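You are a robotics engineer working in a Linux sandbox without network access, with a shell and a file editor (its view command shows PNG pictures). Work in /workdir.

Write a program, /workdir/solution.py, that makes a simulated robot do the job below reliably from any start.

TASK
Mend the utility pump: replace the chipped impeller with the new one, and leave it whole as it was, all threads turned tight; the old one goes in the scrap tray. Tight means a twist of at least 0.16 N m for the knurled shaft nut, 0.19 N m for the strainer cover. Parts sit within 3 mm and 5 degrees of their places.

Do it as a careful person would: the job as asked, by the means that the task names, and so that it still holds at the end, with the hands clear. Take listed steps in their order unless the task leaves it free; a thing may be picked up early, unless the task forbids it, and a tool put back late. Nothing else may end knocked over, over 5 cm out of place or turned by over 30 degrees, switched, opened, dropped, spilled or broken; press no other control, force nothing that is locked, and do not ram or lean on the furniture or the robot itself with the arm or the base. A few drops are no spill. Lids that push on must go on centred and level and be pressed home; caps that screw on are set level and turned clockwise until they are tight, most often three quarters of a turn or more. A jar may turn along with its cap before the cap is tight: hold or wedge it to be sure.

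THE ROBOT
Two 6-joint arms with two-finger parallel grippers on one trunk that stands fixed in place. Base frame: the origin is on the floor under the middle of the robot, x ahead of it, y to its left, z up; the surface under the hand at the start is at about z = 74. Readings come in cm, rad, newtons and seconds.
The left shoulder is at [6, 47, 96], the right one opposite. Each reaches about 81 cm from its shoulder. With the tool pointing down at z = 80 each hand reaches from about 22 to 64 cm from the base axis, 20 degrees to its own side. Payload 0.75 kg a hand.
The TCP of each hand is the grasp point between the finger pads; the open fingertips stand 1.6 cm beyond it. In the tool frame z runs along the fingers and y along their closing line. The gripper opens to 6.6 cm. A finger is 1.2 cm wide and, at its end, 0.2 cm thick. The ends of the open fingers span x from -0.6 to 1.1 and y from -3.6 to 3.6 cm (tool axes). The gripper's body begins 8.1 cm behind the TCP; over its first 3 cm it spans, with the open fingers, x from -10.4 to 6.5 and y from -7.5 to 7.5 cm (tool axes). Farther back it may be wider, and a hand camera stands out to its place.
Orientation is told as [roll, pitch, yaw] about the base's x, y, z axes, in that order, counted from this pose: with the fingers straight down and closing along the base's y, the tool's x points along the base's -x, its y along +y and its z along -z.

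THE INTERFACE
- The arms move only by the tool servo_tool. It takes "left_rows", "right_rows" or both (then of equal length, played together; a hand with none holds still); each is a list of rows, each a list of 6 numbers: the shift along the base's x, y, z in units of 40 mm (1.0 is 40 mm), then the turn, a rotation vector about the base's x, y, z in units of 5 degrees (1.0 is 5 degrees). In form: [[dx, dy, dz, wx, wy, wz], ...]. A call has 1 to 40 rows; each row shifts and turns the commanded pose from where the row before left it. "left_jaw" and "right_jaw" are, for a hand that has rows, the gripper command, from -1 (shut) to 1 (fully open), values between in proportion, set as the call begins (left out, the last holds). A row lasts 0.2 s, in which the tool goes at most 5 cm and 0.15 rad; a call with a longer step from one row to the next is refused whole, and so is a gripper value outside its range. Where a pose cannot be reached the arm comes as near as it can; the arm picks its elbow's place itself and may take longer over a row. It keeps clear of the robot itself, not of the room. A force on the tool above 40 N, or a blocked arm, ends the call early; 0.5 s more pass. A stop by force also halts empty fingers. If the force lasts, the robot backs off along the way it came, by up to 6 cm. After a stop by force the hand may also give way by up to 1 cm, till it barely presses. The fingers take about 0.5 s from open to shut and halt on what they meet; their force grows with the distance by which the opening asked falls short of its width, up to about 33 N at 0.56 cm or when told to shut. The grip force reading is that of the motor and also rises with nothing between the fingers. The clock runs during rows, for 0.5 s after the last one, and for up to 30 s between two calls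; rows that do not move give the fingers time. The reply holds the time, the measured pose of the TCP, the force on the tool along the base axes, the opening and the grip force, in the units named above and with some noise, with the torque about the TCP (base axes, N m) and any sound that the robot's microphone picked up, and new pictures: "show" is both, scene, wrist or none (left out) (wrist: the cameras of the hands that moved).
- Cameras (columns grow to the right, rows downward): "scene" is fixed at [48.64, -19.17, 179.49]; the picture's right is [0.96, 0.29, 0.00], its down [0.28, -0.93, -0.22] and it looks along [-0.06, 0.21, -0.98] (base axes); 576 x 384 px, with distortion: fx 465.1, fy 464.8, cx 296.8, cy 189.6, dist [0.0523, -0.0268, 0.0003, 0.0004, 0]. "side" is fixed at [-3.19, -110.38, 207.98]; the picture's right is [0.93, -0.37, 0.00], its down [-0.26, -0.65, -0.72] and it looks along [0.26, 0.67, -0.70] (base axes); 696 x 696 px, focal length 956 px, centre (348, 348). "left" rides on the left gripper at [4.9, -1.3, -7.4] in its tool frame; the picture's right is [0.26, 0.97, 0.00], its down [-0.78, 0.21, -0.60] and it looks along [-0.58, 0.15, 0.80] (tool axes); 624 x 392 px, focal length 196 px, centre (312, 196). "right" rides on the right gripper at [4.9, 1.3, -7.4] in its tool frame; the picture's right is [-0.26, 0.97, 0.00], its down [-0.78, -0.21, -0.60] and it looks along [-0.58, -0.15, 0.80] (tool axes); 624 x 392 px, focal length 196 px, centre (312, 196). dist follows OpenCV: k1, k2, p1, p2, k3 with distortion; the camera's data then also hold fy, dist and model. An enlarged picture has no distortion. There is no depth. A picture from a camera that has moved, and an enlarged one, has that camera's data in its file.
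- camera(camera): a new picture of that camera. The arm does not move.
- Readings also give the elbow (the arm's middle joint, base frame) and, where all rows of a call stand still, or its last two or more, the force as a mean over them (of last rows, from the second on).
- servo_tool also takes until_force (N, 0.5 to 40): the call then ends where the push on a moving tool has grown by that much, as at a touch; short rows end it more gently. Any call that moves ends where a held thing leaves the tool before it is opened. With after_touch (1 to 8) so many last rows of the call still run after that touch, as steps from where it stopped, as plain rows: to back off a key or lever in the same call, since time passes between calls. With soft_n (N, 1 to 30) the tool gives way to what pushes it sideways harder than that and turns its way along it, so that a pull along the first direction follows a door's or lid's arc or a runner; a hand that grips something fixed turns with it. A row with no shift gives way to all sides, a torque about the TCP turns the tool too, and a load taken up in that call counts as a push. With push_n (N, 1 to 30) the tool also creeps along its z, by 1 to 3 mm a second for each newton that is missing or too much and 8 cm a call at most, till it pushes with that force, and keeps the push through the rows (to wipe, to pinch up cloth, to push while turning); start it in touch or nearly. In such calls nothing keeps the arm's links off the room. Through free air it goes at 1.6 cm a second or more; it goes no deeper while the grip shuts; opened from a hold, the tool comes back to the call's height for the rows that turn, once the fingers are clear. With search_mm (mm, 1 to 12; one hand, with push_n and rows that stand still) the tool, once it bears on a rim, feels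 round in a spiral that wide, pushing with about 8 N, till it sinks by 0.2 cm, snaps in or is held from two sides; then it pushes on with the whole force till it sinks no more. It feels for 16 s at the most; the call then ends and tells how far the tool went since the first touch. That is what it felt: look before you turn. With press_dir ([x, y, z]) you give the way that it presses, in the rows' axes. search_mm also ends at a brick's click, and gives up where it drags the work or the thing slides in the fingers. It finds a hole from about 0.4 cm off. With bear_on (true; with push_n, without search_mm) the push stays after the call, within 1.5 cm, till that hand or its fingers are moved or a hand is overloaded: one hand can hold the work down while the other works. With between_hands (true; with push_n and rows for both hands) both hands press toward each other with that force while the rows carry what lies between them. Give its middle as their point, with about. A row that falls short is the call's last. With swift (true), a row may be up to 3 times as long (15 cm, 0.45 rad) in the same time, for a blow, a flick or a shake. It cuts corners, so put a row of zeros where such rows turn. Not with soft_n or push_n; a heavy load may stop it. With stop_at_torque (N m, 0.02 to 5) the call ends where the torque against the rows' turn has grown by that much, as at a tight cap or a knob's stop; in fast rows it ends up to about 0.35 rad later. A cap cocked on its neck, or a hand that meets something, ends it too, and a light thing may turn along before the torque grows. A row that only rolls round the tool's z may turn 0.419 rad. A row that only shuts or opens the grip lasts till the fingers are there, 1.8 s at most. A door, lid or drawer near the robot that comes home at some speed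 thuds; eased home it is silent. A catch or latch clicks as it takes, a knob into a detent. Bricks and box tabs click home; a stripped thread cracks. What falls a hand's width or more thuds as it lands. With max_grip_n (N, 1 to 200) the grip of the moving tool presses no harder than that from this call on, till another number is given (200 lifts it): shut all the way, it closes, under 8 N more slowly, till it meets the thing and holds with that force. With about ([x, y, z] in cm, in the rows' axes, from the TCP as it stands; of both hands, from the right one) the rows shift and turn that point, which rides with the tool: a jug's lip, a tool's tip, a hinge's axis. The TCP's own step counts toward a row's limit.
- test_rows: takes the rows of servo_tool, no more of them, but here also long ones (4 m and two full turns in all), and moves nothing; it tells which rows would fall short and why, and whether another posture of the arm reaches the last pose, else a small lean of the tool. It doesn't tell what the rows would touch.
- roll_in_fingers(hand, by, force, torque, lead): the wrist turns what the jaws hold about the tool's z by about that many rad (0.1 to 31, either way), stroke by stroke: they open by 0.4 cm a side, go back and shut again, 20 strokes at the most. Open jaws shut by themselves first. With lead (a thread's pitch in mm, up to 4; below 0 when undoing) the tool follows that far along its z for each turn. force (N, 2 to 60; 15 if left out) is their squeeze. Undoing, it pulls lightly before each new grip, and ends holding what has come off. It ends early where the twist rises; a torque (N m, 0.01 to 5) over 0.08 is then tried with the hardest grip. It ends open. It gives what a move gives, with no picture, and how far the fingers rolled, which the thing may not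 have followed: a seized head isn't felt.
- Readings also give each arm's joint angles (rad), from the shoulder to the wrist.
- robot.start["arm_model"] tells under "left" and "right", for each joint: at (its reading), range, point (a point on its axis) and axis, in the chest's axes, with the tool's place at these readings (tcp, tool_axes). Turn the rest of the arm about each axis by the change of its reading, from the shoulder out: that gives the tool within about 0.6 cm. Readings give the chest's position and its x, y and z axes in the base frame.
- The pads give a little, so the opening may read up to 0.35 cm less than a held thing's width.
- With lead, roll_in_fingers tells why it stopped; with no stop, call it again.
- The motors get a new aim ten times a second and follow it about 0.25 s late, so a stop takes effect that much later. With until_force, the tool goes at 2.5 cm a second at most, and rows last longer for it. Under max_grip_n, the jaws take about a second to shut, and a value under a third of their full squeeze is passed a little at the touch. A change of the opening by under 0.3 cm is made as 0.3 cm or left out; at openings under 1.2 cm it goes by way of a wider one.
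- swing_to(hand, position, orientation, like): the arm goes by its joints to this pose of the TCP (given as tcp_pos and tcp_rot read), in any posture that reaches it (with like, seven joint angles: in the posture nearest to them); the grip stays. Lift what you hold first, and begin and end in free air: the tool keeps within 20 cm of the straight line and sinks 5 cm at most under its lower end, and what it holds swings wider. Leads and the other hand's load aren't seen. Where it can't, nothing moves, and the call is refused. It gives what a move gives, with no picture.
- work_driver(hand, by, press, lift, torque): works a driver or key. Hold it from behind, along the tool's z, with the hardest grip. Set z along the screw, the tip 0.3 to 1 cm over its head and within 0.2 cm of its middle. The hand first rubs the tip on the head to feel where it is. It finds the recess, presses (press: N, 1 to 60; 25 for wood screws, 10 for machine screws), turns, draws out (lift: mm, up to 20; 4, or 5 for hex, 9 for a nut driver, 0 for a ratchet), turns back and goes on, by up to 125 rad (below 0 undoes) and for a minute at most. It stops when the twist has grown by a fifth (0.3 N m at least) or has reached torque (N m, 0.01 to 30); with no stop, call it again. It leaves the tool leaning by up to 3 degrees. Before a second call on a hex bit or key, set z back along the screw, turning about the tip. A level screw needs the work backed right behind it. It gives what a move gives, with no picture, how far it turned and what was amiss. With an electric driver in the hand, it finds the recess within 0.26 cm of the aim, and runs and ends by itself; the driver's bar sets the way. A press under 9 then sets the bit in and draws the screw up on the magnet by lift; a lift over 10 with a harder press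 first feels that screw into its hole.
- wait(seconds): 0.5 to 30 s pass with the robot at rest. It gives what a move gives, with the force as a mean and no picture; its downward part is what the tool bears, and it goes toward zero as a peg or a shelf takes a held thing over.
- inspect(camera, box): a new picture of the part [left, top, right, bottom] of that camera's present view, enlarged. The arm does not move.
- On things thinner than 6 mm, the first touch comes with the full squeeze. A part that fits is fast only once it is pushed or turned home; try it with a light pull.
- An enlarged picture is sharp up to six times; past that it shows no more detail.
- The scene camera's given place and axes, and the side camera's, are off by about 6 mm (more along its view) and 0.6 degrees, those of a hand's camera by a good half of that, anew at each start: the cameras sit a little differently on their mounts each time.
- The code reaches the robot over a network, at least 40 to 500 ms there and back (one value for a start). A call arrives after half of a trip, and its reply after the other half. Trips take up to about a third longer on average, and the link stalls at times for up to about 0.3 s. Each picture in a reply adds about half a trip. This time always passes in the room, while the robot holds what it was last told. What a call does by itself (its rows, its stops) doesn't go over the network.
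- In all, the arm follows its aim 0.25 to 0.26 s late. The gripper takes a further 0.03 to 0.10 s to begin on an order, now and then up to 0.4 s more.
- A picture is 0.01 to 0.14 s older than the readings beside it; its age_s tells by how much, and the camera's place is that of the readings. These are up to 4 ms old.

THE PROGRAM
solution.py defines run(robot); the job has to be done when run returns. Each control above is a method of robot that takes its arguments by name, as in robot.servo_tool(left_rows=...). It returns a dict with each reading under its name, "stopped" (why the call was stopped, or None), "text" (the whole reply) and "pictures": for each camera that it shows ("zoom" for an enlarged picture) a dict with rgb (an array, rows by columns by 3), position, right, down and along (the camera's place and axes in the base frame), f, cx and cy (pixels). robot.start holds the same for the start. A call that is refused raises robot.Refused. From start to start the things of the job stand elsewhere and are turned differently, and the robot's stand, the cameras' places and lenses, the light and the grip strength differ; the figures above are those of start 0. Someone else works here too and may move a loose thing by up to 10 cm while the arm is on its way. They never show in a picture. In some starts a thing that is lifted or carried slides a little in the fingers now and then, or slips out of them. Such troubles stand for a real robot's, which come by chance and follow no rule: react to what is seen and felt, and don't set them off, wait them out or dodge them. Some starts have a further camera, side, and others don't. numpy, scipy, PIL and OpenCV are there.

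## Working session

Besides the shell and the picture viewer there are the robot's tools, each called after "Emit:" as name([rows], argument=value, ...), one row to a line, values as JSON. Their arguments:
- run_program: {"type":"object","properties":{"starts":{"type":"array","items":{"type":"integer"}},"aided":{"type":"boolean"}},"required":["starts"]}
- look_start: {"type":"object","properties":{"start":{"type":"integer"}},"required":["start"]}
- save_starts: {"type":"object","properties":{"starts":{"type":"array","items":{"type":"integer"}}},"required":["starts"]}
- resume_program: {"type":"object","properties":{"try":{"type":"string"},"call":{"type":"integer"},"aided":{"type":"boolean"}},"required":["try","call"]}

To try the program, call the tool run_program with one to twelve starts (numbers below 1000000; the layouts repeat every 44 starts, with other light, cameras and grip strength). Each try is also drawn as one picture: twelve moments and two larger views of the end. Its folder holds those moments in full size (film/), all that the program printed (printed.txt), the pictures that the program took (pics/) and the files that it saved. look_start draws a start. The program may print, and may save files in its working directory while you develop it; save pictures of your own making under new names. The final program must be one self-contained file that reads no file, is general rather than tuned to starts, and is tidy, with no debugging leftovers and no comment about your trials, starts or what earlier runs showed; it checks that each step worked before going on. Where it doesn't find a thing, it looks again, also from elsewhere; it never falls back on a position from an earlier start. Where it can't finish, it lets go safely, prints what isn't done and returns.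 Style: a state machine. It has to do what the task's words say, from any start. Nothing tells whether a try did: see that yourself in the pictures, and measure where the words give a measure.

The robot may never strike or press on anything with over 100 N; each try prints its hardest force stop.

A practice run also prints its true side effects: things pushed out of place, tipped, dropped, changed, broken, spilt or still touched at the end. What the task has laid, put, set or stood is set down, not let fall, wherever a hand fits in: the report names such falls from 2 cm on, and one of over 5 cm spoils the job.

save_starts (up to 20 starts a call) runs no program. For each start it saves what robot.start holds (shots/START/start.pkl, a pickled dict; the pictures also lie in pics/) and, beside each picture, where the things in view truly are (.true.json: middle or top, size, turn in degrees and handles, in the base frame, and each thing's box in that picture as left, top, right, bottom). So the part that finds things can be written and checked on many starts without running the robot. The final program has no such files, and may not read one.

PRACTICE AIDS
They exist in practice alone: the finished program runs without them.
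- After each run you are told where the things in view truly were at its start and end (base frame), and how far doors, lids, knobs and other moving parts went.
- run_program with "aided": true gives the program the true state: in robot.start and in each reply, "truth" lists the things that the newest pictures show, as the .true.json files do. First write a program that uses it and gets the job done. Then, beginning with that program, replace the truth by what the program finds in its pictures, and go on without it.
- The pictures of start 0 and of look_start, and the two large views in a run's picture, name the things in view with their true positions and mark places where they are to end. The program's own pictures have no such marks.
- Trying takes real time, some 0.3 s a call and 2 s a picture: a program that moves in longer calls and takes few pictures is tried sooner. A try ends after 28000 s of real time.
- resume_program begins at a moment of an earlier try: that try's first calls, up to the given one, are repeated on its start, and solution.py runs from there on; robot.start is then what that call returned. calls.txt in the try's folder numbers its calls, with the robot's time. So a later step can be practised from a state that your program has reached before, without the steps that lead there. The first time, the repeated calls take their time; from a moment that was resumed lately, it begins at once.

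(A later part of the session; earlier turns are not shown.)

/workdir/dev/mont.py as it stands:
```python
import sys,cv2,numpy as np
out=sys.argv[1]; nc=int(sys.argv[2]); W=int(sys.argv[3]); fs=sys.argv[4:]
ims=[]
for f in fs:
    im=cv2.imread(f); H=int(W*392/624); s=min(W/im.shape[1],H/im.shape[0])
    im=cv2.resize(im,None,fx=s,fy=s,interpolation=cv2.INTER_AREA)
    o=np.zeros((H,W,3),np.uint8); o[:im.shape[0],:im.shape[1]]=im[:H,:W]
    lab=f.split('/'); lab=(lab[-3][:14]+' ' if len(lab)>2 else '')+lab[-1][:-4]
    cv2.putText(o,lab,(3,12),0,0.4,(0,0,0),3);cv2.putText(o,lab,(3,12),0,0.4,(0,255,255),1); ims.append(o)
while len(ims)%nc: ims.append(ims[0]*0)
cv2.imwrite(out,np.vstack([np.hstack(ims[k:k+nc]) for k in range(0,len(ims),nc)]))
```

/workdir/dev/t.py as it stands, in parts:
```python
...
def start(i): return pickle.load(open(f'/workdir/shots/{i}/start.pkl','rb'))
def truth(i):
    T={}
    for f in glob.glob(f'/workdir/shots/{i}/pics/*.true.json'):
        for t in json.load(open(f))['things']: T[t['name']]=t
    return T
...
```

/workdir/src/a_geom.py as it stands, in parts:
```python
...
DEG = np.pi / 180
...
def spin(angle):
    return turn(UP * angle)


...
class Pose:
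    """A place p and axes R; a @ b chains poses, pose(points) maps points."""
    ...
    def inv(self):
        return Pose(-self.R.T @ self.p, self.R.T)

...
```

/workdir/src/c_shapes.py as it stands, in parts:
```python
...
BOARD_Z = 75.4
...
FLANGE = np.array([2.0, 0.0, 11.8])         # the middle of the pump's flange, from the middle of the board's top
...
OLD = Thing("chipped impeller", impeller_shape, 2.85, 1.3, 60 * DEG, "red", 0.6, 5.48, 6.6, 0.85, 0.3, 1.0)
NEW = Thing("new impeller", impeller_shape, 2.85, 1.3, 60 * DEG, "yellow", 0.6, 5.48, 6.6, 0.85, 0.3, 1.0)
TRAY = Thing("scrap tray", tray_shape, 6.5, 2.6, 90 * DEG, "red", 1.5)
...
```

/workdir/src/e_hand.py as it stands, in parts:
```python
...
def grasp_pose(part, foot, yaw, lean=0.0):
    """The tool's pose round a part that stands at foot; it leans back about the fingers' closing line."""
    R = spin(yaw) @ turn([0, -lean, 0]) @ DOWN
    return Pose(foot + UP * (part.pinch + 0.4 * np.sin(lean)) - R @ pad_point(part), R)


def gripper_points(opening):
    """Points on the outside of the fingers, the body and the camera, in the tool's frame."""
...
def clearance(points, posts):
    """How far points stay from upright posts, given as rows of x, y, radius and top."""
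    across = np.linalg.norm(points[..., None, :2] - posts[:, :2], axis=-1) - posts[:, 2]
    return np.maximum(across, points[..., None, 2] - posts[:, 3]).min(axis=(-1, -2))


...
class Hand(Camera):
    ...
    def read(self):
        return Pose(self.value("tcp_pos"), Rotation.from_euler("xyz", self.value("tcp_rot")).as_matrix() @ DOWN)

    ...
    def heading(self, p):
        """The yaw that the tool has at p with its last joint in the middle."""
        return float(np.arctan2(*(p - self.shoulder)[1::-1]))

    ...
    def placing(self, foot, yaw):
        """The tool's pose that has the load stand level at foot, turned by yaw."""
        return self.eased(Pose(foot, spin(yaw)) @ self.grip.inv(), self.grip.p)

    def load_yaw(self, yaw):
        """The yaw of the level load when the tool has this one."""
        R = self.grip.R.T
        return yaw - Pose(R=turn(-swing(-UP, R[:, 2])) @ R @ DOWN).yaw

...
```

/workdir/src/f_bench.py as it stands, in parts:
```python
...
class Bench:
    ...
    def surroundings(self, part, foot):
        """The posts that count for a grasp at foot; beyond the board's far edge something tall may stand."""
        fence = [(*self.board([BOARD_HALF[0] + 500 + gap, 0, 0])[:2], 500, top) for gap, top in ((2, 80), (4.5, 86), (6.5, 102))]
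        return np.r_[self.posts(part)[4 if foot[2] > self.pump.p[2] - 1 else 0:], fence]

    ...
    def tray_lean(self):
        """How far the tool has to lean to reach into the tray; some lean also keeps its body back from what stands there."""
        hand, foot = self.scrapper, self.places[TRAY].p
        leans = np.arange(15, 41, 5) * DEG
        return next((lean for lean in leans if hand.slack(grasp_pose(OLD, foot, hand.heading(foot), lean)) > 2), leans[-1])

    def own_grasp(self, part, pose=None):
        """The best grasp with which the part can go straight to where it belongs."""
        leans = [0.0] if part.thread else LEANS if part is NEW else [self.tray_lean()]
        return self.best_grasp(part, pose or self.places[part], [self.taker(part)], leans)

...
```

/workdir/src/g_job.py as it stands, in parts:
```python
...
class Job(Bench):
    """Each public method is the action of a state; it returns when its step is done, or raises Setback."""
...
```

```bash
cd /workdir && cat src/g_job.py dev/dbg.py
```

```text
# ---------------------------------------------------------------- the job

class Job(Bench):
    """Each public method is the action of a state; it returns when its step is done, or raises Setback."""

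    def __init__(self, robot):
        super().__init__(robot)
        self.hexagon = None         # the yaw of the shaft's hexagon on the pump
        self.setbacks = Counter()

    def survey(self, _):
        for hand in self.hands:
            hand.go(hand.home, opening=6.6)
        self.board = self._board()
        self.pump = self.board @ Pose(FLANGE)
        for hand in self.hands:
            self._acquaint(hand)
        self.overlook(COVER, self.pump.p)
        self.pump = Pose([*self.places[COVER].p[:2], self.pump.p[2]], self.pump.R)
        self.overlook(NEW, self.board.p)
        self.uneven = [self.places[NEW].p]
        self.overlook(TRAY, np.array([*self.board.p[:2], TABLE_Z]))
        self.worker = max(self.hands, key=lambda hand: hand.slack(grasp_pose(COVER, self.pump.p, 0)))
        self.scrapper = min(self.hands, key=lambda hand: size(self.places[TRAY].p - hand.shoulder))

    def _board(self):
        for camera in self.cameras:
            fit = find_board(camera.view())
            if fit.share > 0.6 and np.sum(fit.agree > 15) >= 3:
                return fit.pose
        for hand in self.hands:
            hand.go(tool_pose([24, 0.25 * hand.shoulder[1], 108], 0))
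            fit = find_board(hand.view())
            hand.go(hand.home)
            if fit.share > 0.4 and np.sum(fit.agree > 10) >= 3:
                return fit.pose
        raise Setback("the board is nowhere to be seen")

    def _acquaint(self, hand):
        """Finds where the hand's camera sits on it, and then where the hand truly is."""
        side, calibrated = np.sign(hand.shoulder[1]), False
        for x, y, yaw in ((-10, 20, 0), (-8, 16, -0.5), (-12, 24, 0.5), (-6, 12, -1.0)):
            if hand.lost or not calibrated:
                self.bring(hand, hand.eased(tool_pose(self.board([x, side * y, 26]), side * yaw)))
                calibrated = calibrated or hand.calibrate()
                hand.locate(self.board)
        if hand.lost or not calibrated:
            raise Setback(f"the {hand.name} hand can't get its bearings")

    # ---- work on the pump

    def _come_over(self, part, yaw):
        """Brings the open hand over a part on the pump and looks at it."""
        hand = self.worker
        if hand.load:
            hand.let_go(part.gape)
        if part not in self.places:
            self.places[part] = self.pump @ Pose([0, 0, part.seat])
        hover = hand.eased(grasp_pose(part, self.places[part].p + UP * 3.5, yaw), pad_point(part))
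        self.bring(hand, hover, opening=part.gape)
        hand.locate(self.board)
        hand.level(hover)
        self.sight(part)

    def _take_hold(self, part, yaw):
        """Grips a part on the pump from just above it; gives the height of its foot."""
        hand = self.worker
        for _ in range(3):
            pose = self.sight(part)
            target = hand.eased(grasp_pose(part, pose.p, yaw), pad_point(part))
            hand.level(target, 2 * DEG)
            if hand.settle(target, pad_point(part), 0.12, 0.2) and hand.grab(part, pose):
                return self.height(pose)
            hand.let_go(part.gape)
        raise Setback(f"the fingers didn't get the {part.name} on the pump")

    def _wind_back(self, part, yaw):
        self.worker.let_go(part.gape)
        self.worker.roll_to(yaw, step=0.4)

    def _lift_off(self, part):
        hand = self.worker
        self.mounted.discard(part)
        hand.nudge(UP * (SHAFT_TOP + 2.2 - self.height(hand.pose @ hand.grip)), step=0.5)
        hand.check_load()

    def _offer(self, part, yaw, hover, touch, across):
        """Brings the load over the pump and lowers it until it rests; gives its pose in the pump's frame."""
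        hand = self.worker
        self.bring(hand, hand.placing(self.pump([0, 0, hover + 1.6]), yaw))
        hand.locate(self.board)
        self.feel(hand)
        hand.level(hand.placing(self.pump([0, 0, hover + 1.0]), yaw))
        self.sight(part)
        for height in sorted({hover, min(hover, touch + 0.7)}, reverse=True):
            target = hand.placing(self.pump([0, 0, height]), yaw)
            hand.level(target, 1.5 * DEG)
            hand.settle(target, hand.grip.p, across, 0.3)
            hand.check_load()
            self.sight(part)
        hand.lower(self.pump([0, 0, touch]), across, min(hover - touch, 0.6) - 0.2)
        pose = self.sight(part)
        return self.pump.inv() @ pose

    def _back_off(self, part, why):
        self._lift_off(part)
        raise Setback(f"the {part.name} {why}")

    def unscrew(self, part):
        hand, thread = self.worker, part.thread
        yaw = hand.heading(self.pump.p) - STROKE / 2
        rise = thread.lead * STROKE / (2 * np.pi)
        self._come_over(part, yaw)
        for _ in range(int((thread.mouth - part.seat) / rise) + 6):
            height = self._take_hold(part, yaw) + rise
            hand.roll(STROKE, rise)
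            if height > thread.mouth - 0.18 and hand.opening > part.width - 0.3 and hand.comes_away():
                return self._lift_off(part)
            self.places[part] = self.places[part].raised(rise)
            self._wind_back(part, yaw)
        raise Setback(f"the {part.name} doesn't come loose")

    def pull(self, part):
        """Works the tight impeller up its hexagon by turning it to and fro."""
        hand = self.worker
        self._come_over(part, hand.heading(self.pump.p))
        if self.hexagon is None:
            self.hexagon = self.places[part].yaw - self.pump.yaw
        yaw = min(self.grasp_yaws(hand, part, self.places[part]), key=lambda option: option[1])[0]
        hand.roll_to(yaw)
        height = self._take_hold(part, yaw)
        start = hand.pose.p[2]
        for k in range(20):
            hand.wiggle(min(5 + k / 3, 8))
            risen = hand.pose.p[2] - start
            self.places[part] = Pose(self.pump([0, 0, min(height + risen, HEX_TOP)]), self.places[part].R)
            if height + risen > HEX_TOP + 0.3 and self.height(self.sight(part)) > HEX_TOP + 0.15:
                return self._lift_off(part)
            if hand.opening < part.width - 0.25:
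                break
        raise Setback(f"the {part.name} still sits on the shaft")

    def slip_on(self, part):
        """Threads the impeller over the shaft and starts it on the hexagon."""
        hand = self.worker
        yaw = hand.load_yaw(hand.heading(self.pump.p))
        yaw += wrap(self.pump.yaw + self.hexagon - yaw, part.period)
        if self._offer(part, yaw, SHAFT_TOP + 0.5, HEX_TOP, 0.08).p[2] > HEX_TOP + 0.6:
            self._back_off(part, "rests on the shaft")
        for k in range(8):
            hand.wiggle(-5 - k / 2)
            pose = self.sight(part)
            if self.height(pose) < HEX_TOP - 0.3:
                self.mounted.add(part)
                self.places[part] = pose
                return
        self._back_off(part, "doesn't go onto the hexagon")

    def press_home(self, part):
        hand = self.worker
        if not hand.load:
            self._come_over(part, hand.split(hand.pose)[0])
            yaw = min(self.grasp_yaws(hand, part, self.places[part]), key=lambda option: option[1])[0]
            hand.roll_to(yaw)
            self._take_hold(part, yaw)
        idle = 0
        for k in range(12):
            z = hand.pose.p[2]
            hand.wiggle(-min(9 + 3 * k, 16))
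            idle = idle + 1 if z - hand.pose.p[2] < 0.03 else 0
            if idle == 2 or hand.opening < part.width - 0.25:
                break
        self.places[part] = Pose(self.pump([0, 0, part.seat]), spin(self.pump.yaw + self.hexagon))
        hand.nudge(UP * 0.5)
        hand.let_go(part.gape, 3.0)
        if self.height(self.sight(part)) > part.seat + 0.17:
            raise Setback(f"the {part.name} isn't home yet")

    def start_thread(self, part):
        """Sets the part on its thread, gives it a first turn and tries it with a light pull."""
        hand, thread = self.worker, part.thread
        yaw = hand.heading(self.pump.p) + STROKE / 2
        pose = self._offer(part, hand.load_yaw(yaw), SHAFT_TOP + (0.9 if part is COVER else 0.5), thread.mouth, thread.play / 2.5)

        def entered():
            return size(pose.p[:2]) < thread.play and pose.p[2] < (thread.mouth + 2 * thread.rim) / 3 and pose.tilt < 5 * DEG

        if not entered() and pose.p[2] < thread.rim + 0.3:
            hand.follow([], 3, push_n=5, search_mm=round(14 * thread.play))
            hand.check_load()
            pose = self.sight(part)
            pose = self.pump.inv() @ pose
        if not entered():
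            self._back_off(part, "doesn't enter its thread")
        start = hand.split(hand.pose)[0]
        if hand.roll_to(yaw - STROKE, step=0.2, push_n=3, stop_at_torque=0.15):
            hand.check_load()
            hand.roll_to(start)
            if hand.comes_away():
                self._back_off(part, "binds on its thread")
        elif hand.comes_away():
            self._back_off(part, "hasn't caught its thread")
        self.mounted.add(part)
        self.places[part] = Pose(self.pump([0, 0, thread.mouth - 0.8 * thread.lead]))
        self._wind_back(part, yaw)

    def tighten(self, part):
        hand, thread = self.worker, part.thread
        yaw = hand.heading(self.pump.p) + STROKE / 2
        rise = thread.lead * STROKE / (2 * np.pi)
        if hand.load or abs(hand.split(hand.pose)[0] - yaw) > 0.2:
            self._come_over(part, yaw)
        stopped = False
        for _ in range(int((thread.mouth - part.seat) / rise) + 8):
            friction = self._wrist_friction() if stopped else None
            left = self._take_hold(part, yaw - 10 * DEG * bool(stopped)) - part.seat
            if stopped and left < 0.2 and self._snug(part, friction):
                return hand.let_go(part.gape, 3.0)
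            stopped = hand.roll_to(yaw - STROKE, rise=-rise, step=0.14 if left > 0.25 else 0.09, stop_at_torque=0.1)
            stopped = stopped or left < 0.04 or hand.opening < part.width - 0.2
            self._wind_back(part, yaw)
        raise Setback(f"the {part.name} doesn't get tight")

    def _wrist_friction(self):
        """The torque reading of the empty hand while it turns in small steps."""
        return np.mean([self.worker.twist_step() for _ in range(5)][1:])

    def _snug(self, part, friction):
        """Turns on in small steps until the twist is felt to be enough; False if it doesn't rise."""
        twists = [0.0, 0.0]
        for k in range(20):
            twists.append(self.worker.twist_step() - friction)
            if np.mean(twists[-3:]) > part.thread.twist:
                return True
            if k >= 6 and np.mean(twists[-3:]) < 0.07:
                break
        return False

    # ---- carrying

    def park(self, part):
        """Leaves the part standing free on the board, where the hand that needs it next can take it."""
        if not self.holder(part):
            self.find(part)
            if self.own_grasp(part)[0] > 0.6 and self.places[part].p[2] < BOARD_Z + 5:
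                return
            merit, hand, tool = self.any_grasp(part)
            if merit < 0.2:
                raise Setback(f"no hand can get at the {part.name}")
            self.pick(hand, part, tool)
        hand = self.holder(part)
        foot, yaw = self.free_spot(hand)
        self.travel(hand, hand.placing(foot + UP * 12, yaw))
        hand.locate(self.board)
        self.set_down(hand, foot, yaw)

    def fetch(self, part):
        """Has the part in the hand that is to put it in place, in a grip that will do for that."""
        hand = self.taker(part)
        if self.holder(part):
            self.feel(self.holder(part))
        else:
            self.find(part)
            merit, _, tool = self.own_grasp(part)
            if merit > 0.6:
                self.pick(hand, part, tool)
        if hand.load is not part or not self._well_held(hand):
            raise Setback(f"the {part.name} has to be taken anew")

    def _well_held(self, hand):
        part = hand.load
        pad = hand.grip.inv()(pad_point(part)) - UP * part.pinch
        if part is OLD:
            foot = self.places[TRAY].p
            return pad[2] > -0.9 and (hand.placing(foot, hand.load_yaw(hand.heading(foot))) @ hand.grip).tilt < 12 * DEG
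        straight = -hand.grip.R[2, 2] > np.cos((7 if part.thread else 40) * DEG)
        return straight and size(pad[:2]) < 0.5 and abs(pad[2]) < 0.55 and abs(hand.opening - part.width) < 0.2

    def scrap(self, part):
        hand = self.scrapper

        def above(point):
            return hand.placing(point, hand.load_yaw(hand.heading(point)))

        def gate():
            toward = unit((self.places[TRAY].p - hand.shoulder) * [1, 1, 0])
            return np.array([*(hand.shoulder + 30 * toward)[:2], BOARD_Z + 10])

        for again in (False, True):
            if again:
                self.travel(hand, above(gate()))
                self.overlook(TRAY, self.places[TRAY].p)
            self.bring(hand, above(gate()))
            self.look_from(hand, self.places[TRAY].p, above(self.places[TRAY].p).R)
            if self.search(hand, TRAY, self.places[TRAY].p, 13):
                break
        else:
            raise Setback("the scrap tray can't be seen from close by")
        self.travel(hand, above(self.places[TRAY]([0, 0, TRAY.height + 4])))
        if not self.examine(hand, TRAY, self.places[TRAY], 1.0, 0.5):
            raise Setback("the scrap tray isn't where it was")
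        floor = self.places[TRAY]([0, 0, TRAY_FLOOR])
        self.set_down(hand, floor, hand.load_yaw(hand.heading(floor)))
        self.look_from(hand, floor, hand.pose.R)
        inside = self.examine(hand, TRAY, self.places[TRAY], 1.0, 0.5) and self.examine(hand, part, self.places[part], 1.2, 0.5) \
            and np.abs(self.places[TRAY].inv()(self.places[part].p)[:2]).max() < 3.2
        self.travel(hand, tool_pose(gate() + UP * 10, hand.heading(floor)))
        if not inside:
            raise Setback(f"the {part.name} isn't seen in the tray")

    def withdraw(self, _):
        self.send_home(*self.hands)

    def give_up(self):
        """Sets down what a hand still holds, if it can, and clears both hands."""
        for hand in self.hands:
            for _ in range(3):
                try:
                    if hand.load in self.mounted:
                        hand.let_go(hand.load.gape)
                    elif hand.load:
                        self.park(hand.load)
                    if self.pump:
                        self.send_home(hand)
                    break
                except Setback as setback:
                    print(f"While giving up: {setback}.")


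STATES = {
    # state:            action, its part, the next state, the state after a setback
    "survey":           (Job.survey, None, "unscrew cover", "survey"),
    "unscrew cover":    (Job.unscrew, COVER, "park cover", "unscrew cover"),
    "park cover":       (Job.park, COVER, "unscrew nut", "park cover"),
    "unscrew nut":      (Job.unscrew, NUT, "park nut", "unscrew nut"),
    "park nut":         (Job.park, NUT, "pull old", "park nut"),
    "pull old":         (Job.pull, OLD, "pass old on", "pull old"),
    "pass old on":      (Job.park, OLD, "fetch old", "pass old on"),
    "fetch old":        (Job.fetch, OLD, "scrap old", "pass old on"),
    "scrap old":        (Job.scrap, OLD, "fetch new", "fetch old"),
    "fetch new":        (Job.fetch, NEW, "slip new on", "re-lay new"),
    "re-lay new":       (Job.park, NEW, "fetch new", "re-lay new"),
    "slip new on":      (Job.slip_on, NEW, "press new home", "fetch new"),
    "press new home":   (Job.press_home, NEW, "fetch nut", "press new home"),
    "fetch nut":        (Job.fetch, NUT, "start nut", "re-lay nut"),
    "re-lay nut":       (Job.park, NUT, "fetch nut", "re-lay nut"),
    "start nut":        (Job.start_thread, NUT, "tighten nut", "fetch nut"),
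    "tighten nut":      (Job.tighten, NUT, "fetch cover", "tighten nut"),
    "fetch cover":      (Job.fetch, COVER, "start cover", "re-lay cover"),
    "re-lay cover":     (Job.park, COVER, "fetch cover", "re-lay cover"),
    "start cover":      (Job.start_thread, COVER, "tighten cover", "fetch cover"),
    "tighten cover":    (Job.tighten, COVER, "withdraw", "tighten cover"),
    "withdraw":         (Job.withdraw, None, "done", "withdraw"),
}
PATIENCE = 6            # setbacks in one state


def step(job, state):
    """Runs one state and gives the next."""
    action, part, after, instead = STATES[state]
    try:
        action(job, part)
    except Setback as setback:
        print(f"{state}: {setback}.")
        job.setbacks[state] += 1
        if isinstance(setback, Dropped):
            job.places[setback.part] = Pose([*setback.place[:2], BOARD_Z])
        if action in (Job.unscrew, Job.pull) and part not in job.mounted:
            return after
        return instead if job.setbacks[state] < PATIENCE else "give up"
    return after


def run(robot):
    job, state = Job(robot), "survey"
    while state not in ("done", "give up"):
        last, state = state, step(job, state)
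    if state == "done":
        print("The new impeller is in, nut and cover are tight, and the old impeller lies in the scrap tray.")
        return
    job.give_up()
    undone = []
    while last != "withdraw":
        undone.append(last)
        last = STATES[last][2]
    print("Not done:", ", ".join(undone or ["withdraw"]) + ".")


# ======== development only
import pickle, traceback, time, os
np.set_printoptions(precision=2, suppress=True, linewidth=220)
LOG=[]; TRUTH={}; SNAP={}; TRACE=[]
THINGS={t.name:t for t in (COVER,NUT,OLD,NEW,TRAY)}
SHORT={'strainer cover':'cover','knurled':'nut','chipped':'old','new imp':'new','utility':'pump','scrap':'tray'}
def note(*a): TRACE.append(f"{len(LOG)+BASE[0]} t{NOW[0]:.0f} "+' '.join(str(x) for x in a))
BASE=[0]; NOW=[0]
_call=Link.call
def _logged(self,control,**a):
    r=_call(self,control,**a); NOW[0]=self.readings['t']
    for t in r.get('truth',[]): TRUTH[t['name']]=t
    LOG.append(dict(n=len(LOG)+1+BASE[0],name=control,k=a,r={k:v for k,v in self.readings.items() if k not in('pictures','arm_model')},stopped=r.get('stopped'),pics={c:{k:v for k,v in p.items() if k!='rgb'} for c,p in r.get('pictures',{}).items()}))
    if r.get('stopped'): note('  STOP',r['stopped'][:110])
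    for l in r.get('text','').split('\n'):
        if 'sound' in l or 'microphone' in l or 'heard' in l: note('  SOUND',l[:140])
    return r
Link.call=_logged
_view=Camera.view
def _v(self,points=None):
    v=_view(self,points); LOG[-1].update(vpose=(v.pose.p,v.pose.R),side=self.name)
    if isinstance(self,Hand): LOG[-1].update(mount=(self.mount.p,self.mount.R),tool=(self.pose.p,self.pose.R),load=self.load and self.load.name)
    return v
Camera.view=_v
def truth_of(name):
    key={'shaft nut':'knurled'}.get(name,name)
    for k,t in TRUTH.items():
        if key in k: return f"{t.get('centre') or t.get('top')} {t.get('foot_top_z')} y{t.get('yaw')} t{t.get('tilt')}"
    return ''
def fmt(x):
    if isinstance(x,Pose): return f"{x.p} y{x.yaw/DEG:.0f} t{x.tilt/DEG:.1f}"
    if isinstance(x,Fit): return f"{fmt(x.pose)} {x.agree} sh{x.share:.2f}"
    if isinstance(x,Thing): return x.name
    if isinstance(x,(float,np.floating)): return f"{x:.2f}"
    if isinstance(x,tuple): return '('+', '.join(fmt(y) for y in x)+')'
    if isinstance(x,Camera): return x.name
    return str(x)
def hs(h):
    yaw,lean=h.split(h.pose)
    return f"{h.name[0]} {h.pose.p} y{yaw/DEG:.0f} {(lean[:2]/DEG).round(1)} F{np.round(h.value('ft_force'))} Mz{h.value('moment')[2]} w{h.opening}"
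def traced(name,extra):
    f=globals()[name]
    def g(*a,**k):
        r=f(*a,**k); note('   ',name,extra(a,r)); return r
    globals()[name]=g
def _ft(a,r):
    LOG[-1].setdefault('fits',[]).append((a[1].name,r.pose.p,r.pose.R,r.share,a[2].p,a[2].R)); return f"{a[1].name} {fmt(r)} | {truth_of(a[1].name)}"
def _fp(a,r):
    LOG[-1].setdefault('fits',[]).append(('pump',r.pose.p,r.pose.R,r.share,a[1].p,a[1].R)); return f"{fmt(r)} {r.errors[:3]}"
traced('fit_thing',_ft); traced('fit_pump',_fp); traced('find_board',lambda a,r:fmt(r))
traced('fit_board',lambda a,r:f"{r.agree} d{r.pose.p-a[1].p} {(rotvec(r.pose.R@a[1].R.T)/DEG).round(1)} err{(r.errors[3:]/DEG).round(1)}")
traced('find_mount',lambda a,r:r and r.p)
def tracem(cls,name):
    f=getattr(cls,name)
    def g(self,*a,**k):
        n=len(LOG); r=f(self,*a,**k)
        h=self if isinstance(self,Hand) else None
        note('  ',name,f'[{len(LOG)-n}]',fmt(r)[:120] if r is not None else '',hs(h) if h else '',('| '+truth_of(h.load.name)) if h and h.load else ''); return r
    setattr(cls,name,g)
for _n in 'go settle lower roll wiggle comes_away grab let_go level'.split(): tracem(Hand,_n)
for _n in 'free_spot'.split(): tracem(Bench,_n)
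for _n in '_offer _snug _wrist_friction _well_held'.split(): tracem(Job,_n)
class _P(pickle.Pickler):
    def persistent_id(self,o):
        if isinstance(o,Thing): return 'T'+o.name
        if isinstance(o,Link): return 'L'
        if isinstance(o,type) and o in (Pose,Hand,Camera,Job): return 'C'+o.__name__
def snap(job):
    def enc(o):
        if isinstance(o,Thing): return ('T',o.name)
        if isinstance(o,Link): return ('L',)
        if isinstance(o,Pose): return ('P',o.p,o.R)
        if isinstance(o,Camera): return ('C',o.name)
        if isinstance(o,Counter): return ('N',dict(o))
        if isinstance(o,dict): return ('D',[(enc(k),enc(v)) for k,v in o.items()])
        if isinstance(o,set): return ('S',[enc(v) for v in o])
        if isinstance(o,list): return ('A',[enc(v) for v in o])
        return ('V',o)
    return dict(job=enc(job.__dict__),hands=[enc(h.__dict__) for h in job.hands],readings={k:v for k,v in job.link.readings.items() if k!='pictures'})
def unsnap(job,s):
    cams={c.name:c for c in job.hands+job.cameras}
    def dec(o):
        k=o[0]
        return THINGS[o[1]] if k=='T' else job.link if k=='L' else Pose(o[1],o[2]) if k=='P' else cams[o[1]] if k=='C' else Counter(o[1]) if k=='N' else {dec(a):dec(b) for a,b in o[1]} if k=='D' else {dec(v) for v in o[1]} if k=='S' else [dec(v) for v in o[1]] if k=='A' else o[1]
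    job.__dict__.update(dec(s['job']))
    for h,d in zip(job.hands,s['hands']): h.__dict__.update(dec(d))
    job.link.readings={**s['readings'],**job.link.readings}
_step=step
def step(job,state):
    SNAP[len(LOG)+BASE[0]]=(state,snap(job)); note('STATE',state,f'real {time.time()-T0:.0f}')
    print(f"[{len(LOG)+BASE[0]} t{NOW[0]:.0f} r{time.time()-T0:.0f}] {state}")
    if state==STOP_AT: return 'done'
    try: return _step(job,state)
    finally: save()
def save():
    pickle.dump(LOG,open('log.pkl','wb')); pickle.dump(SNAP,open('snap.pkl','wb')); open('trace.txt','w').write('\n'.join(TRACE)+'\n')
_run=run; T0=time.time(); RESUME=None; STOP_AT=None
def run(robot):
    for t in robot.start.get('truth',[]): TRUTH[t['name']]=t
    try:
        if not RESUME: return _run(robot)
        d,n=RESUME; first=pickle.load(open(f'/workdir/runs/{d}/start.pkl','rb')); now=dict(robot.start); BASE[0]=n
        robot.start.update({**first,**now,'pictures':first['pictures']}); state,s=pickle.load(open(f'/workdir/runs/{d}/snap.pkl','rb'))[n]
        job=Job(robot); job.link.readings=now; unsnap(job,s); job.setbacks.clear()
        while state not in('done','give up'): state=step(job,state)
    except Exception: print(traceback.format_exc()[-1200:])
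    finally:
        save(); pickle.dump(robot.start,open('start.pkl','wb'))
```

```bash
cd /workdir && cat dev/a17.py dev/t.py; ls; ls runs | tail -5
```

```text
# offline planning check on the saved layouts
exec(open('/workdir/dev/t.py').read())
class R: 
    Refused=Exception
seen=set()
for i in range(20):
    T=truth(i); r=R(); r.start=start(i); j=Job(r); b=T['pump repair board']['centre']
    j.board=Pose([*b[:2],BOARD_Z]); j.pump=j.board@Pose(FLANGE); j.worker,j.scrapper=j.hands
    t=T['scrap tray inside']['top']; j.places[TRAY]=Pose([*t[:2],74]); j.places[NEW]=j.board@Pose([-5.5,-12.5,0.8]); j.uneven=[j.places[NEW].p]
    out=f'{i} pump {j.pump.p[:2]} lam {j.tray_lean()/DEG:.0f}'; h=j.worker; t0=time.time()
    for part in (COVER,NUT,OLD):
        j.mounted.discard(part); h.load=part; h.grip=grasp_pose(part,np.zeros(3),-31*DEG).inv()
        try: foot,yaw=j.free_spot(h)
        except Setback as e: out+=' | NONE'; h.load=None; continue
        tool=h.placing(foot,yaw); h.load=None; j.places[part]=Pose(foot,spin(yaw)); m,_,g=j.own_grasp(part)
        out+=f' | {j.board.inv()(foot)[:2]} y{(h.split(tool)[0]-h.heading(foot))/DEG:.0f} tilt{(tool@h.grip).tilt/DEG:.0f} m{m:.1f} y{(j.taker(part).split(g)[0]-j.taker(part).heading(foot))/DEG:.0f}'
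    j.places.pop(OLD,None); m,_,g=j.own_grasp(NEW); out+=f' | new m{m:.1f} y{h.split(g)[0]/DEG:.0f} lean{size(h.split(g)[1])/DEG:.0f}'
    print(out,'%.1fs'%(time.time()-t0))
import sys,glob,pickle,json,time
for _f in sorted(glob.glob('/workdir/src/*.py')): exec(compile(open(_f).read(),_f,'exec'))
np.set_printoptions(precision=3, suppress=True, linewidth=220)
def load(f):
    p=json.load(open(f[:-4]+'.json')); p['rgb']=cv2.imread(f)[:,:,::-1].copy(); return p
def start(i): return pickle.load(open(f'/workdir/shots/{i}/start.pkl','rb'))
def truth(i):
    T={}
    for f in glob.glob(f'/workdir/shots/{i}/pics/*.true.json'):
        for t in json.load(open(f))['things']: T[t['name']]=t
    return T
def readpose(r,h): return Pose(r[h+'_tcp_pos'],Rotation.from_euler('xyz',r[h+'_tcp_rot']).as_matrix()@DOWN)
def draw(view,items,k=1.0,gamma=1.0,nrm=0,grain=1.0):
    im=cv2.resize(((view.rgb[:,:,::-1]/255)**gamma*255).astype(np.uint8),None,fx=k,fy=k,interpolation=cv2.INTER_CUBIC)
    for shape,pose in items:
        for e in shape(pose.inv()(view.pose.p)):
            u,n=project_edges(view,pose(e.points),e.tangents@pose.R.T); f,at,_=match_edges(view,e,pose,2,grain); f&=abs(((at-u)*n).sum(1))<grain
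            for a,b,ok in zip(u,n,f):
                if abs(a).max()<5000:
                    c=(0,255,0) if ok else (0,0,255)
                    cv2.circle(im,tuple(np.round((a*k-.5)*16).astype(int)),12,c,-1,cv2.LINE_AA,4)
                    if nrm: cv2.line(im,tuple((a*k).astype(int)),tuple((a*k+b*nrm).astype(int)),c,1)
    return im
def mont(ims,nc,out='/workdir/m.png',W=None,labels=None):
    if W: ims=[cv2.resize(i,None,fx=W/i.shape[1],fy=W/i.shape[1],interpolation=cv2.INTER_AREA) for i in ims]
    H=max(i.shape[0] for i in ims);W=max(i.shape[1] for i in ims);o=[]
    for k,i in enumerate(ims):
        z=np.zeros((H,W,3),np.uint8); z[:i.shape[0],:i.shape[1]]=i; o.append(z)
        if labels: cv2.putText(z,str(labels[k]),(3,13),0,0.45,(0,0,0),3);cv2.putText(z,str(labels[k]),(3,13),0,0.45,(0,255,255),1)
    while len(o)%nc: o.append(o[0]*0)
    cv2.imwrite(out,np.vstack([np.hstack(o[k:k+nc]) for k in range(0,len(o),nc)]))
def views(run):
    d=f'/workdir/runs/{run}/'; L=pickle.load(open(d+'log.pkl','rb'))
    fs=[f for f in sorted(glob.glob(d+'pics/*.png')) if '/000_' not in f]; E=[e for e in L if e['pics']]
    out={}
    for e,f in zip(E,fs[len(fs)-len(E):]):
        v=View(load(f),Pose(*e['vpose']) if 'vpose' in e else None); v.e=e; v.picture=load(f); out[f.split('/')[-1][:3]]=v
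    return out
def ortho(v,c,half,step=0.02,gamma=0.7):
    s=np.arange(-half,half+step/2,step); g=np.stack(np.broadcast_arrays(s[None,:],-s[:,None],0.0),-1)+c
    u=(v.pixels(g)-0.5).astype(np.float32)
    im=cv2.remap(((v.rgb[:,:,::-1]/255)**gamma*255).astype(np.uint8),u[...,0],u[...,1],cv2.INTER_CUBIC)
    n=len(s)//2
    for k in range(-int(half),int(half)+1):
        for l in range(-int(half),int(half)+1): cv2.drawMarker(im,(n+int(round(k/step)),n+int(round(l/step))),(255,255,0),cv2.MARKER_CROSS,5)
    return im
__pycache__
dev
m.png
ov.png
ov.py
pics
runs
shots
solution.py
src
src_old
start0
021_start0
022_start0
023_start0
024_start0
025_start0
```

```bash
cd /workdir && cat > dev/a18.py <<'E'
exec(open('/workdir/dev/t.py').read())
class R: Refused=Exception
for i in (0,1,4,5,11,12,13):
    T=truth(i); r=R(); r.start=start(i); j=Job(r); b=T['pump repair board']['centre']
    j.board=Pose([*b[:2],BOARD_Z]); j.pump=j.board@Pose(FLANGE); j.worker,j.scrapper=j.hands
    t=T['scrap tray inside']['top']; j.places[TRAY]=Pose([*t[:2],74]); j.places[NEW]=j.board@Pose([-5.5,-12.5,0.8]); j.uneven=[j.places[NEW].p]
    h=j.worker; j.mounted=set(); part=OLD; h.load=part; h.grip=grasp_pose(part,np.zeros(3),-31*DEG).inv()
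    posts=j.surroundings(part,j.board.p); taken=np.r_[posts,[(*s[:2],3.8,100) for s in j.uneven]]
    print(i,j.pump.p,j.tray_lean()/DEG)
    for x in (-8,-6,-4,0,4,8):
        row=''
        for y in range(-24,18,2):
            foot=j.board([x,y,0]); room=clearance(foot[None],taken)-part.radius
            if room<0.6: row+='     .     '; continue
            best=None
            for turned in np.arange(-90,91,30)*DEG:
                yaw=h.load_yaw(h.heading(foot)+turned); tool=h.placing(foot,yaw)
                m=min(clearance(tool(gripper_points(6.6)),posts),2); h.load=None; m2=j.own_grasp(part,Pose(foot,spin(yaw)))[0]; h.load=part
                k=(min(m,m2),-(tool@h.grip).tilt,m,m2)
                if best is None or k>best: best=k
            row+=f'{-best[1]/DEG:2.0f}/{best[2]:3.1f}/{max(best[3],-.0):3.1f} '
        print(f'{x:3d}',row)
E
python3 dev/a18.py
```

```text
0 [38.5 10.  87.2] 14.999999999999998
 -8 14/2.0/2.0  9/2.0/2.0  5/2.0/2.0      .          .          .          .          .          .          .          .          .          .          .          .          .      0/0.6/-0.0  0/-2.1/-0.0  0/2.0/-0.0  0/2.0/-0.0  0/2.0/-0.0 
 -6 16/2.0/2.0 11/2.0/2.0  6/2.0/2.0      .          .          .          .          .          .          .          .          .          .          .          .          .          .      0/-0.2/-0.0  0/1.9/-0.0  0/2.0/-0.0  0/2.0/-0.0 
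 -4 18/2.0/2.0 13/2.0/2.0  9/2.0/2.0      .          .          .          .          .          .          .          .          .          .          .          .          .          .          .      0/0.1/-0.0  0/2.0/-0.0  0/2.0/-0.0 
  0 23/2.0/2.0 18/2.0/2.0 14/2.0/2.0  9/2.0/2.0      .          .          .          .          .          .          .          .          .          .          .          .          .          .      0/-1.3/-0.0  0/2.0/-0.0  0/2.0/-0.0 
  4 28/2.0/2.0 23/2.0/2.0 19/2.0/2.0 14/2.0/2.0 10/2.0/2.0  6/1.6/1.8  1/0.2/0.3      .          .          .          .          .          .          .          .          .          .          .      0/-0.1/-0.0  0/1.9/-0.0  0/2.0/-0.0 
  8 35/2.0/1.9 29/2.0/1.9 24/2.0/1.9 20/2.0/1.9 15/1.3/1.9 12/1.0/1.5  7/0.4/0.4      .          .          .          .          .          .          .          .          .          .          .      0/0.1/-0.0  0/0.3/-0.0  0/0.3/-0.0 
1 [43.5 10.  87.2] 20.0
 -8 19/2.0/2.0 14/2.0/2.0 10/2.0/2.0      .          .          .          .          .          .          .          .          .          .          .          .          .      0/0.2/-0.0  0/0.9/-0.0  0/2.0/-0.0  0/2.0/-0.0  0/2.0/-0.0 
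 -6 22/2.0/2.0 17/2.0/2.0 12/2.0/2.0      .          .          .          .          .          .          .          .          .          .          .          .          .          .      0/0.3/-0.0  0/1.5/-0.0  0/1.6/-0.0  0/2.0/-0.0 
 -4 24/2.0/2.0 20/2.0/2.0 15/2.0/2.0      .          .          .          .          .          .          .          .          .          .          .          .          .          .          .      0/0.5/-0.0  0/2.0/-0.0  0/2.0/-0.0 
  0 30/1.8/2.0 25/2.0/2.0 20/2.0/2.0 16/2.0/2.0      .          .          .          .          .          .          .          .          .          .          .          .          .          .      0/-1.4/-0.0  0/2.0/-0.0  0/2.0/-0.0 
  4 37/2.0/2.0 31/2.0/2.0 26/2.0/2.0 22/2.0/2.0 18/2.0/2.0 13/0.8/1.6  9/-0.8/1.0      .          .          .          .          .          .          .          .          .          .          .      0/-1.1/-0.0  0/1.9/-0.0  0/2.0/-0.0 
  8 43/2.0/2.0 39/2.0/2.0 33/2.0/2.0 28/2.0/2.0 25/1.7/2.0 20/1.2/2.0 16/-0.1/0.4      .          .          .          .          .          .          .          .          .          .          .      0/0.1/-0.0  0/-0.1/-0.0  0/0.2/-0.0 
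4 [43.5 15.  87.2] 20.0
 -8  7/2.0/2.0  2/2.0/2.0  0/2.0/2.0      .          .          .          .          .          .          .          .          .          .          .          .          .      0/-0.3/-0.0  0/1.3/-0.0  0/2.0/-0.0  0/2.0/-0.0  0/2.0/-0.0 
 -6  9/2.0/2.0  5/2.0/2.0  0/2.0/2.0      .          .          .          .          .          .          .          .          .          .          .          .          .          .      0/0.6/-0.0  0/1.6/-0.0  0/2.0/-0.0  0/2.0/-0.0 
 -4 12/2.0/2.0  8/2.0/2.0  4/2.0/2.0      .          .          .          .          .          .          .          .          .          .          .          .          .          .          .      0/-2.3/-0.0  0/2.0/-0.0  0/0.3/-0.0 
  0 18/2.0/2.0 13/2.0/2.0  9/2.0/2.0  5/2.0/2.0      .          .          .          .          .          .          .          .          .          .          .          .          .          .      0/0.3/-0.0  0/2.0/-0.0  0/2.0/-0.0 
  4 24/2.0/2.0 19/2.0/2.0 15/2.0/2.0 11/2.0/2.0  7/2.0/2.0  3/1.8/1.6  0/0.3/0.5      .          .          .          .          .          .          .          .          .          .          .      0/0.1/-0.0  0/-2.3/-0.0  0/2.0/-0.0 
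  8 31/2.0/2.0 26/2.0/2.0 22/2.0/2.0 17/2.0/2.0 13/1.8/2.0 10/1.1/0.9  6/0.4/0.7      .          .          .          .          .          .          .          .          .          .          .      0/0.0/-0.0  0/-0.7/-0.0  0/0.2/-0.0 
5 [43.5 20.  87.2] 14.999999999999998
 -8  0/2.0/2.0  0/2.0/2.0  0/2.0/2.0      .          .          .          .          .          .          .          .          .          .          .          .          .      0/-0.4/-0.0  0/1.1/-0.0  0/2.0/-0.0  0/2.0/-0.0  0/2.0/-0.0 
 -6  0/2.0/2.0  0/2.0/2.0  0/2.0/2.0      .          .          .          .          .          .          .          .          .          .          .          .          .          .      0/0.2/-0.0  0/1.4/-0.0  0/-0.3/-0.0  0/2.0/-0.0 
 -4  0/2.0/2.0  0/2.0/2.0  0/2.0/2.0      .          .          .          .          .          .          .          .          .          .          .          .          .          .          .      0/0.8/-0.0  0/2.0/-0.0  0/2.0/-0.0 
  0  6/2.0/2.0  2/2.0/2.0  0/2.0/2.0  0/2.0/2.0      .          .          .          .          .          .          .          .          .          .          .          .          .          .      0/0.0/-0.0  0/1.9/-0.0  0/2.0/-0.0 
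  4 12/2.0/2.0  8/2.0/2.0  5/2.0/2.0  0/2.0/2.0  0/2.0/0.6  0/2.0/-0.0  0/0.3/-0.0      .          .          .          .          .          .          .          .          .          .          .      0/0.3/-0.0  0/2.0/-0.0  0/2.0/-0.0 
  8 19/2.0/1.9 15/2.0/1.9 11/1.9/1.2  7/1.5/-0.0  4/1.2/-0.0  0/0.8/-0.0  0/-0.7/-0.0      .          .          .          .          .          .          .          .          .          .          .      0/-0.0/-0.0  0/0.0/-0.0  0/0.2/-0.0 
11 [48.5 15.  87.2] 20.0
 -8 13/2.0/2.0  9/2.0/2.0  5/2.0/2.0      .          .          .          .          .          .          .          .          .          .          .          .          .      0/-0.4/-0.0  0/0.7/-0.0  0/2.0/-0.0  0/0.9/-0.0  0/2.0/-0.0 
 -6 16/2.0/2.0 12/2.0/2.0  7/2.0/2.0      .          .          .          .          .          .          .          .          .          .          .          .          .          .      0/-2.3/-0.0  0/1.3/-0.0  0/2.0/-0.0  0/2.0/-0.0 
 -4 19/2.0/2.0 15/2.0/2.0 11/2.0/2.0      .          .          .          .          .          .          .          .          .          .          .          .          .          .          .      0/0.7/-0.0  0/2.0/-0.0  0/2.0/-0.0 
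  0 26/2.0/2.0 21/2.0/2.0 17/2.0/2.0 13/2.0/2.0      .          .          .          .          .          .          .          .          .          .          .          .          .          .      0/0.1/-0.0  0/2.0/-0.0  0/2.0/-0.0 
  4 33/2.0/2.0 28/2.0/2.0 24/2.0/2.0 20/2.0/2.0 16/2.0/2.0 12/1.1/1.5  8/-0.4/0.1      .          .          .          .          .          .          .          .          .          .          .      0/0.2/-0.0  0/2.0/-0.0  0/2.0/-0.0 
  8 41/2.0/2.0 37/2.0/2.0 31/2.0/2.0 27/2.0/1.5 23/1.1/0.1 19/-0.3/-0.0 15/-2.2/-0.0      .          .          .          .          .          .          .          .          .          .          .      0/0.0/-0.0  0/0.1/-0.0  0/0.2/-0.0 
12 [38.5  0.  87.2] 14.999999999999998
 -8 42/1.2/2.0 36/1.2/2.0 30/2.0/2.0      .          .          .          .          .          .          .          .          .          .          .          .          .      0/0.3/0.5  0/1.2/1.1  0/2.0/1.6  0/2.0/0.2  0/2.0/-0.0 
 -6 45/-0.0/2.0 39/0.8/2.0 32/1.6/2.0      .          .          .          .          .          .          .          .          .          .          .          .          .          .      0/-0.1/0.2  0/1.3/0.7  0/2.0/-0.0  0/2.0/-0.0 
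 -4 46/0.3/2.0 41/0.4/2.0 35/0.9/2.0      .          .          .          .          .          .          .          .          .          .          .          .          .          .          .      0/0.0/-0.0  0/2.0/-0.0  0/0.4/-0.0 
  0 46/-0.2/2.0 45/0.1/2.0 40/0.4/1.9 34/1.1/2.0      .          .          .          .          .          .          .          .          .          .          .          .          .          .      0/-1.0/-0.0  0/-1.9/-0.0  0/-0.3/-0.0 
  4 46/2.0/2.0 46/0.9/2.0 45/0.4/2.0 39/0.7/2.0 34/0.7/2.0 29/-0.7/1.8 24/-2.3/0.5      .          .          .          .          .          .          .          .          .          .          .      0/-1.0/-0.0  0/0.9/-0.0  0/2.0/-0.0 
  8 46/2.0/1.9 46/2.0/1.9 46/1.8/1.9 46/0.8/1.9 41/0.4/1.9 35/0.0/1.8 30/-1.5/0.3      .          .          .          .          .          .          .          .          .          .          .      0/-0.7/-0.0  0/0.1/-0.0  0/0.2/-0.0 
13 [38.5  5.  87.2] 14.999999999999998
 -8 27/2.0/2.0 22/2.0/2.0 17/2.0/2.0      .          .          .          .          .          .          .          .          .          .          .          .          .      0/0.6/0.1  0/1.6/-0.0  0/2.0/-0.0  0/2.0/-0.0  0/2.0/-0.0 
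 -6 29/2.0/2.0 24/2.0/2.0 19/2.0/2.0      .          .          .          .          .          .          .          .          .          .          .          .          .          .      0/-0.4/-0.0  0/1.5/-0.0  0/2.0/-0.0  0/2.0/-0.0 
 -4 32/1.9/2.0 26/2.0/2.0 21/2.0/2.0      .          .          .          .          .          .          .          .          .          .          .          .          .          .          .      0/1.1/-0.0  0/1.8/-0.0  0/2.0/-0.0 
  0 37/1.3/2.0 31/1.5/2.0 26/2.0/2.0 21/2.0/2.0      .          .          .          .          .          .          .          .          .          .          .          .          .          .      0/-1.4/-0.0  0/0.7/-0.0  0/2.0/-0.0 
  4 43/2.0/2.0 37/2.0/2.0 31/2.0/2.0 26/2.0/2.0 22/1.6/2.0 17/0.3/1.8 12/-1.1/0.3      .          .          .          .          .          .          .          .          .          .          .      0/-2.3/-0.0  0/1.9/-0.0  0/2.0/-0.0 
  8 46/2.0/1.9 43/2.0/1.9 38/2.0/1.9 33/1.8/1.9 27/1.6/1.9 22/0.8/1.3 18/-0.4/0.4      .          .          .          .          .          .          .          .          .          .          .      0/-0.5/-0.0  0/-0.2/-0.0  0/0.3/-0.0 
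```

```bash
cd /workdir && python3 dev/mont.py m.png 3 576 shots/1/pics/*scene.png shots/13/pics/*scene.png shots/11/pics/*scene.png shots/12/pics/*scene.png shots/7/pics/*scene.png shots/4/pics/*scene.png
```

```text
(no output)
```

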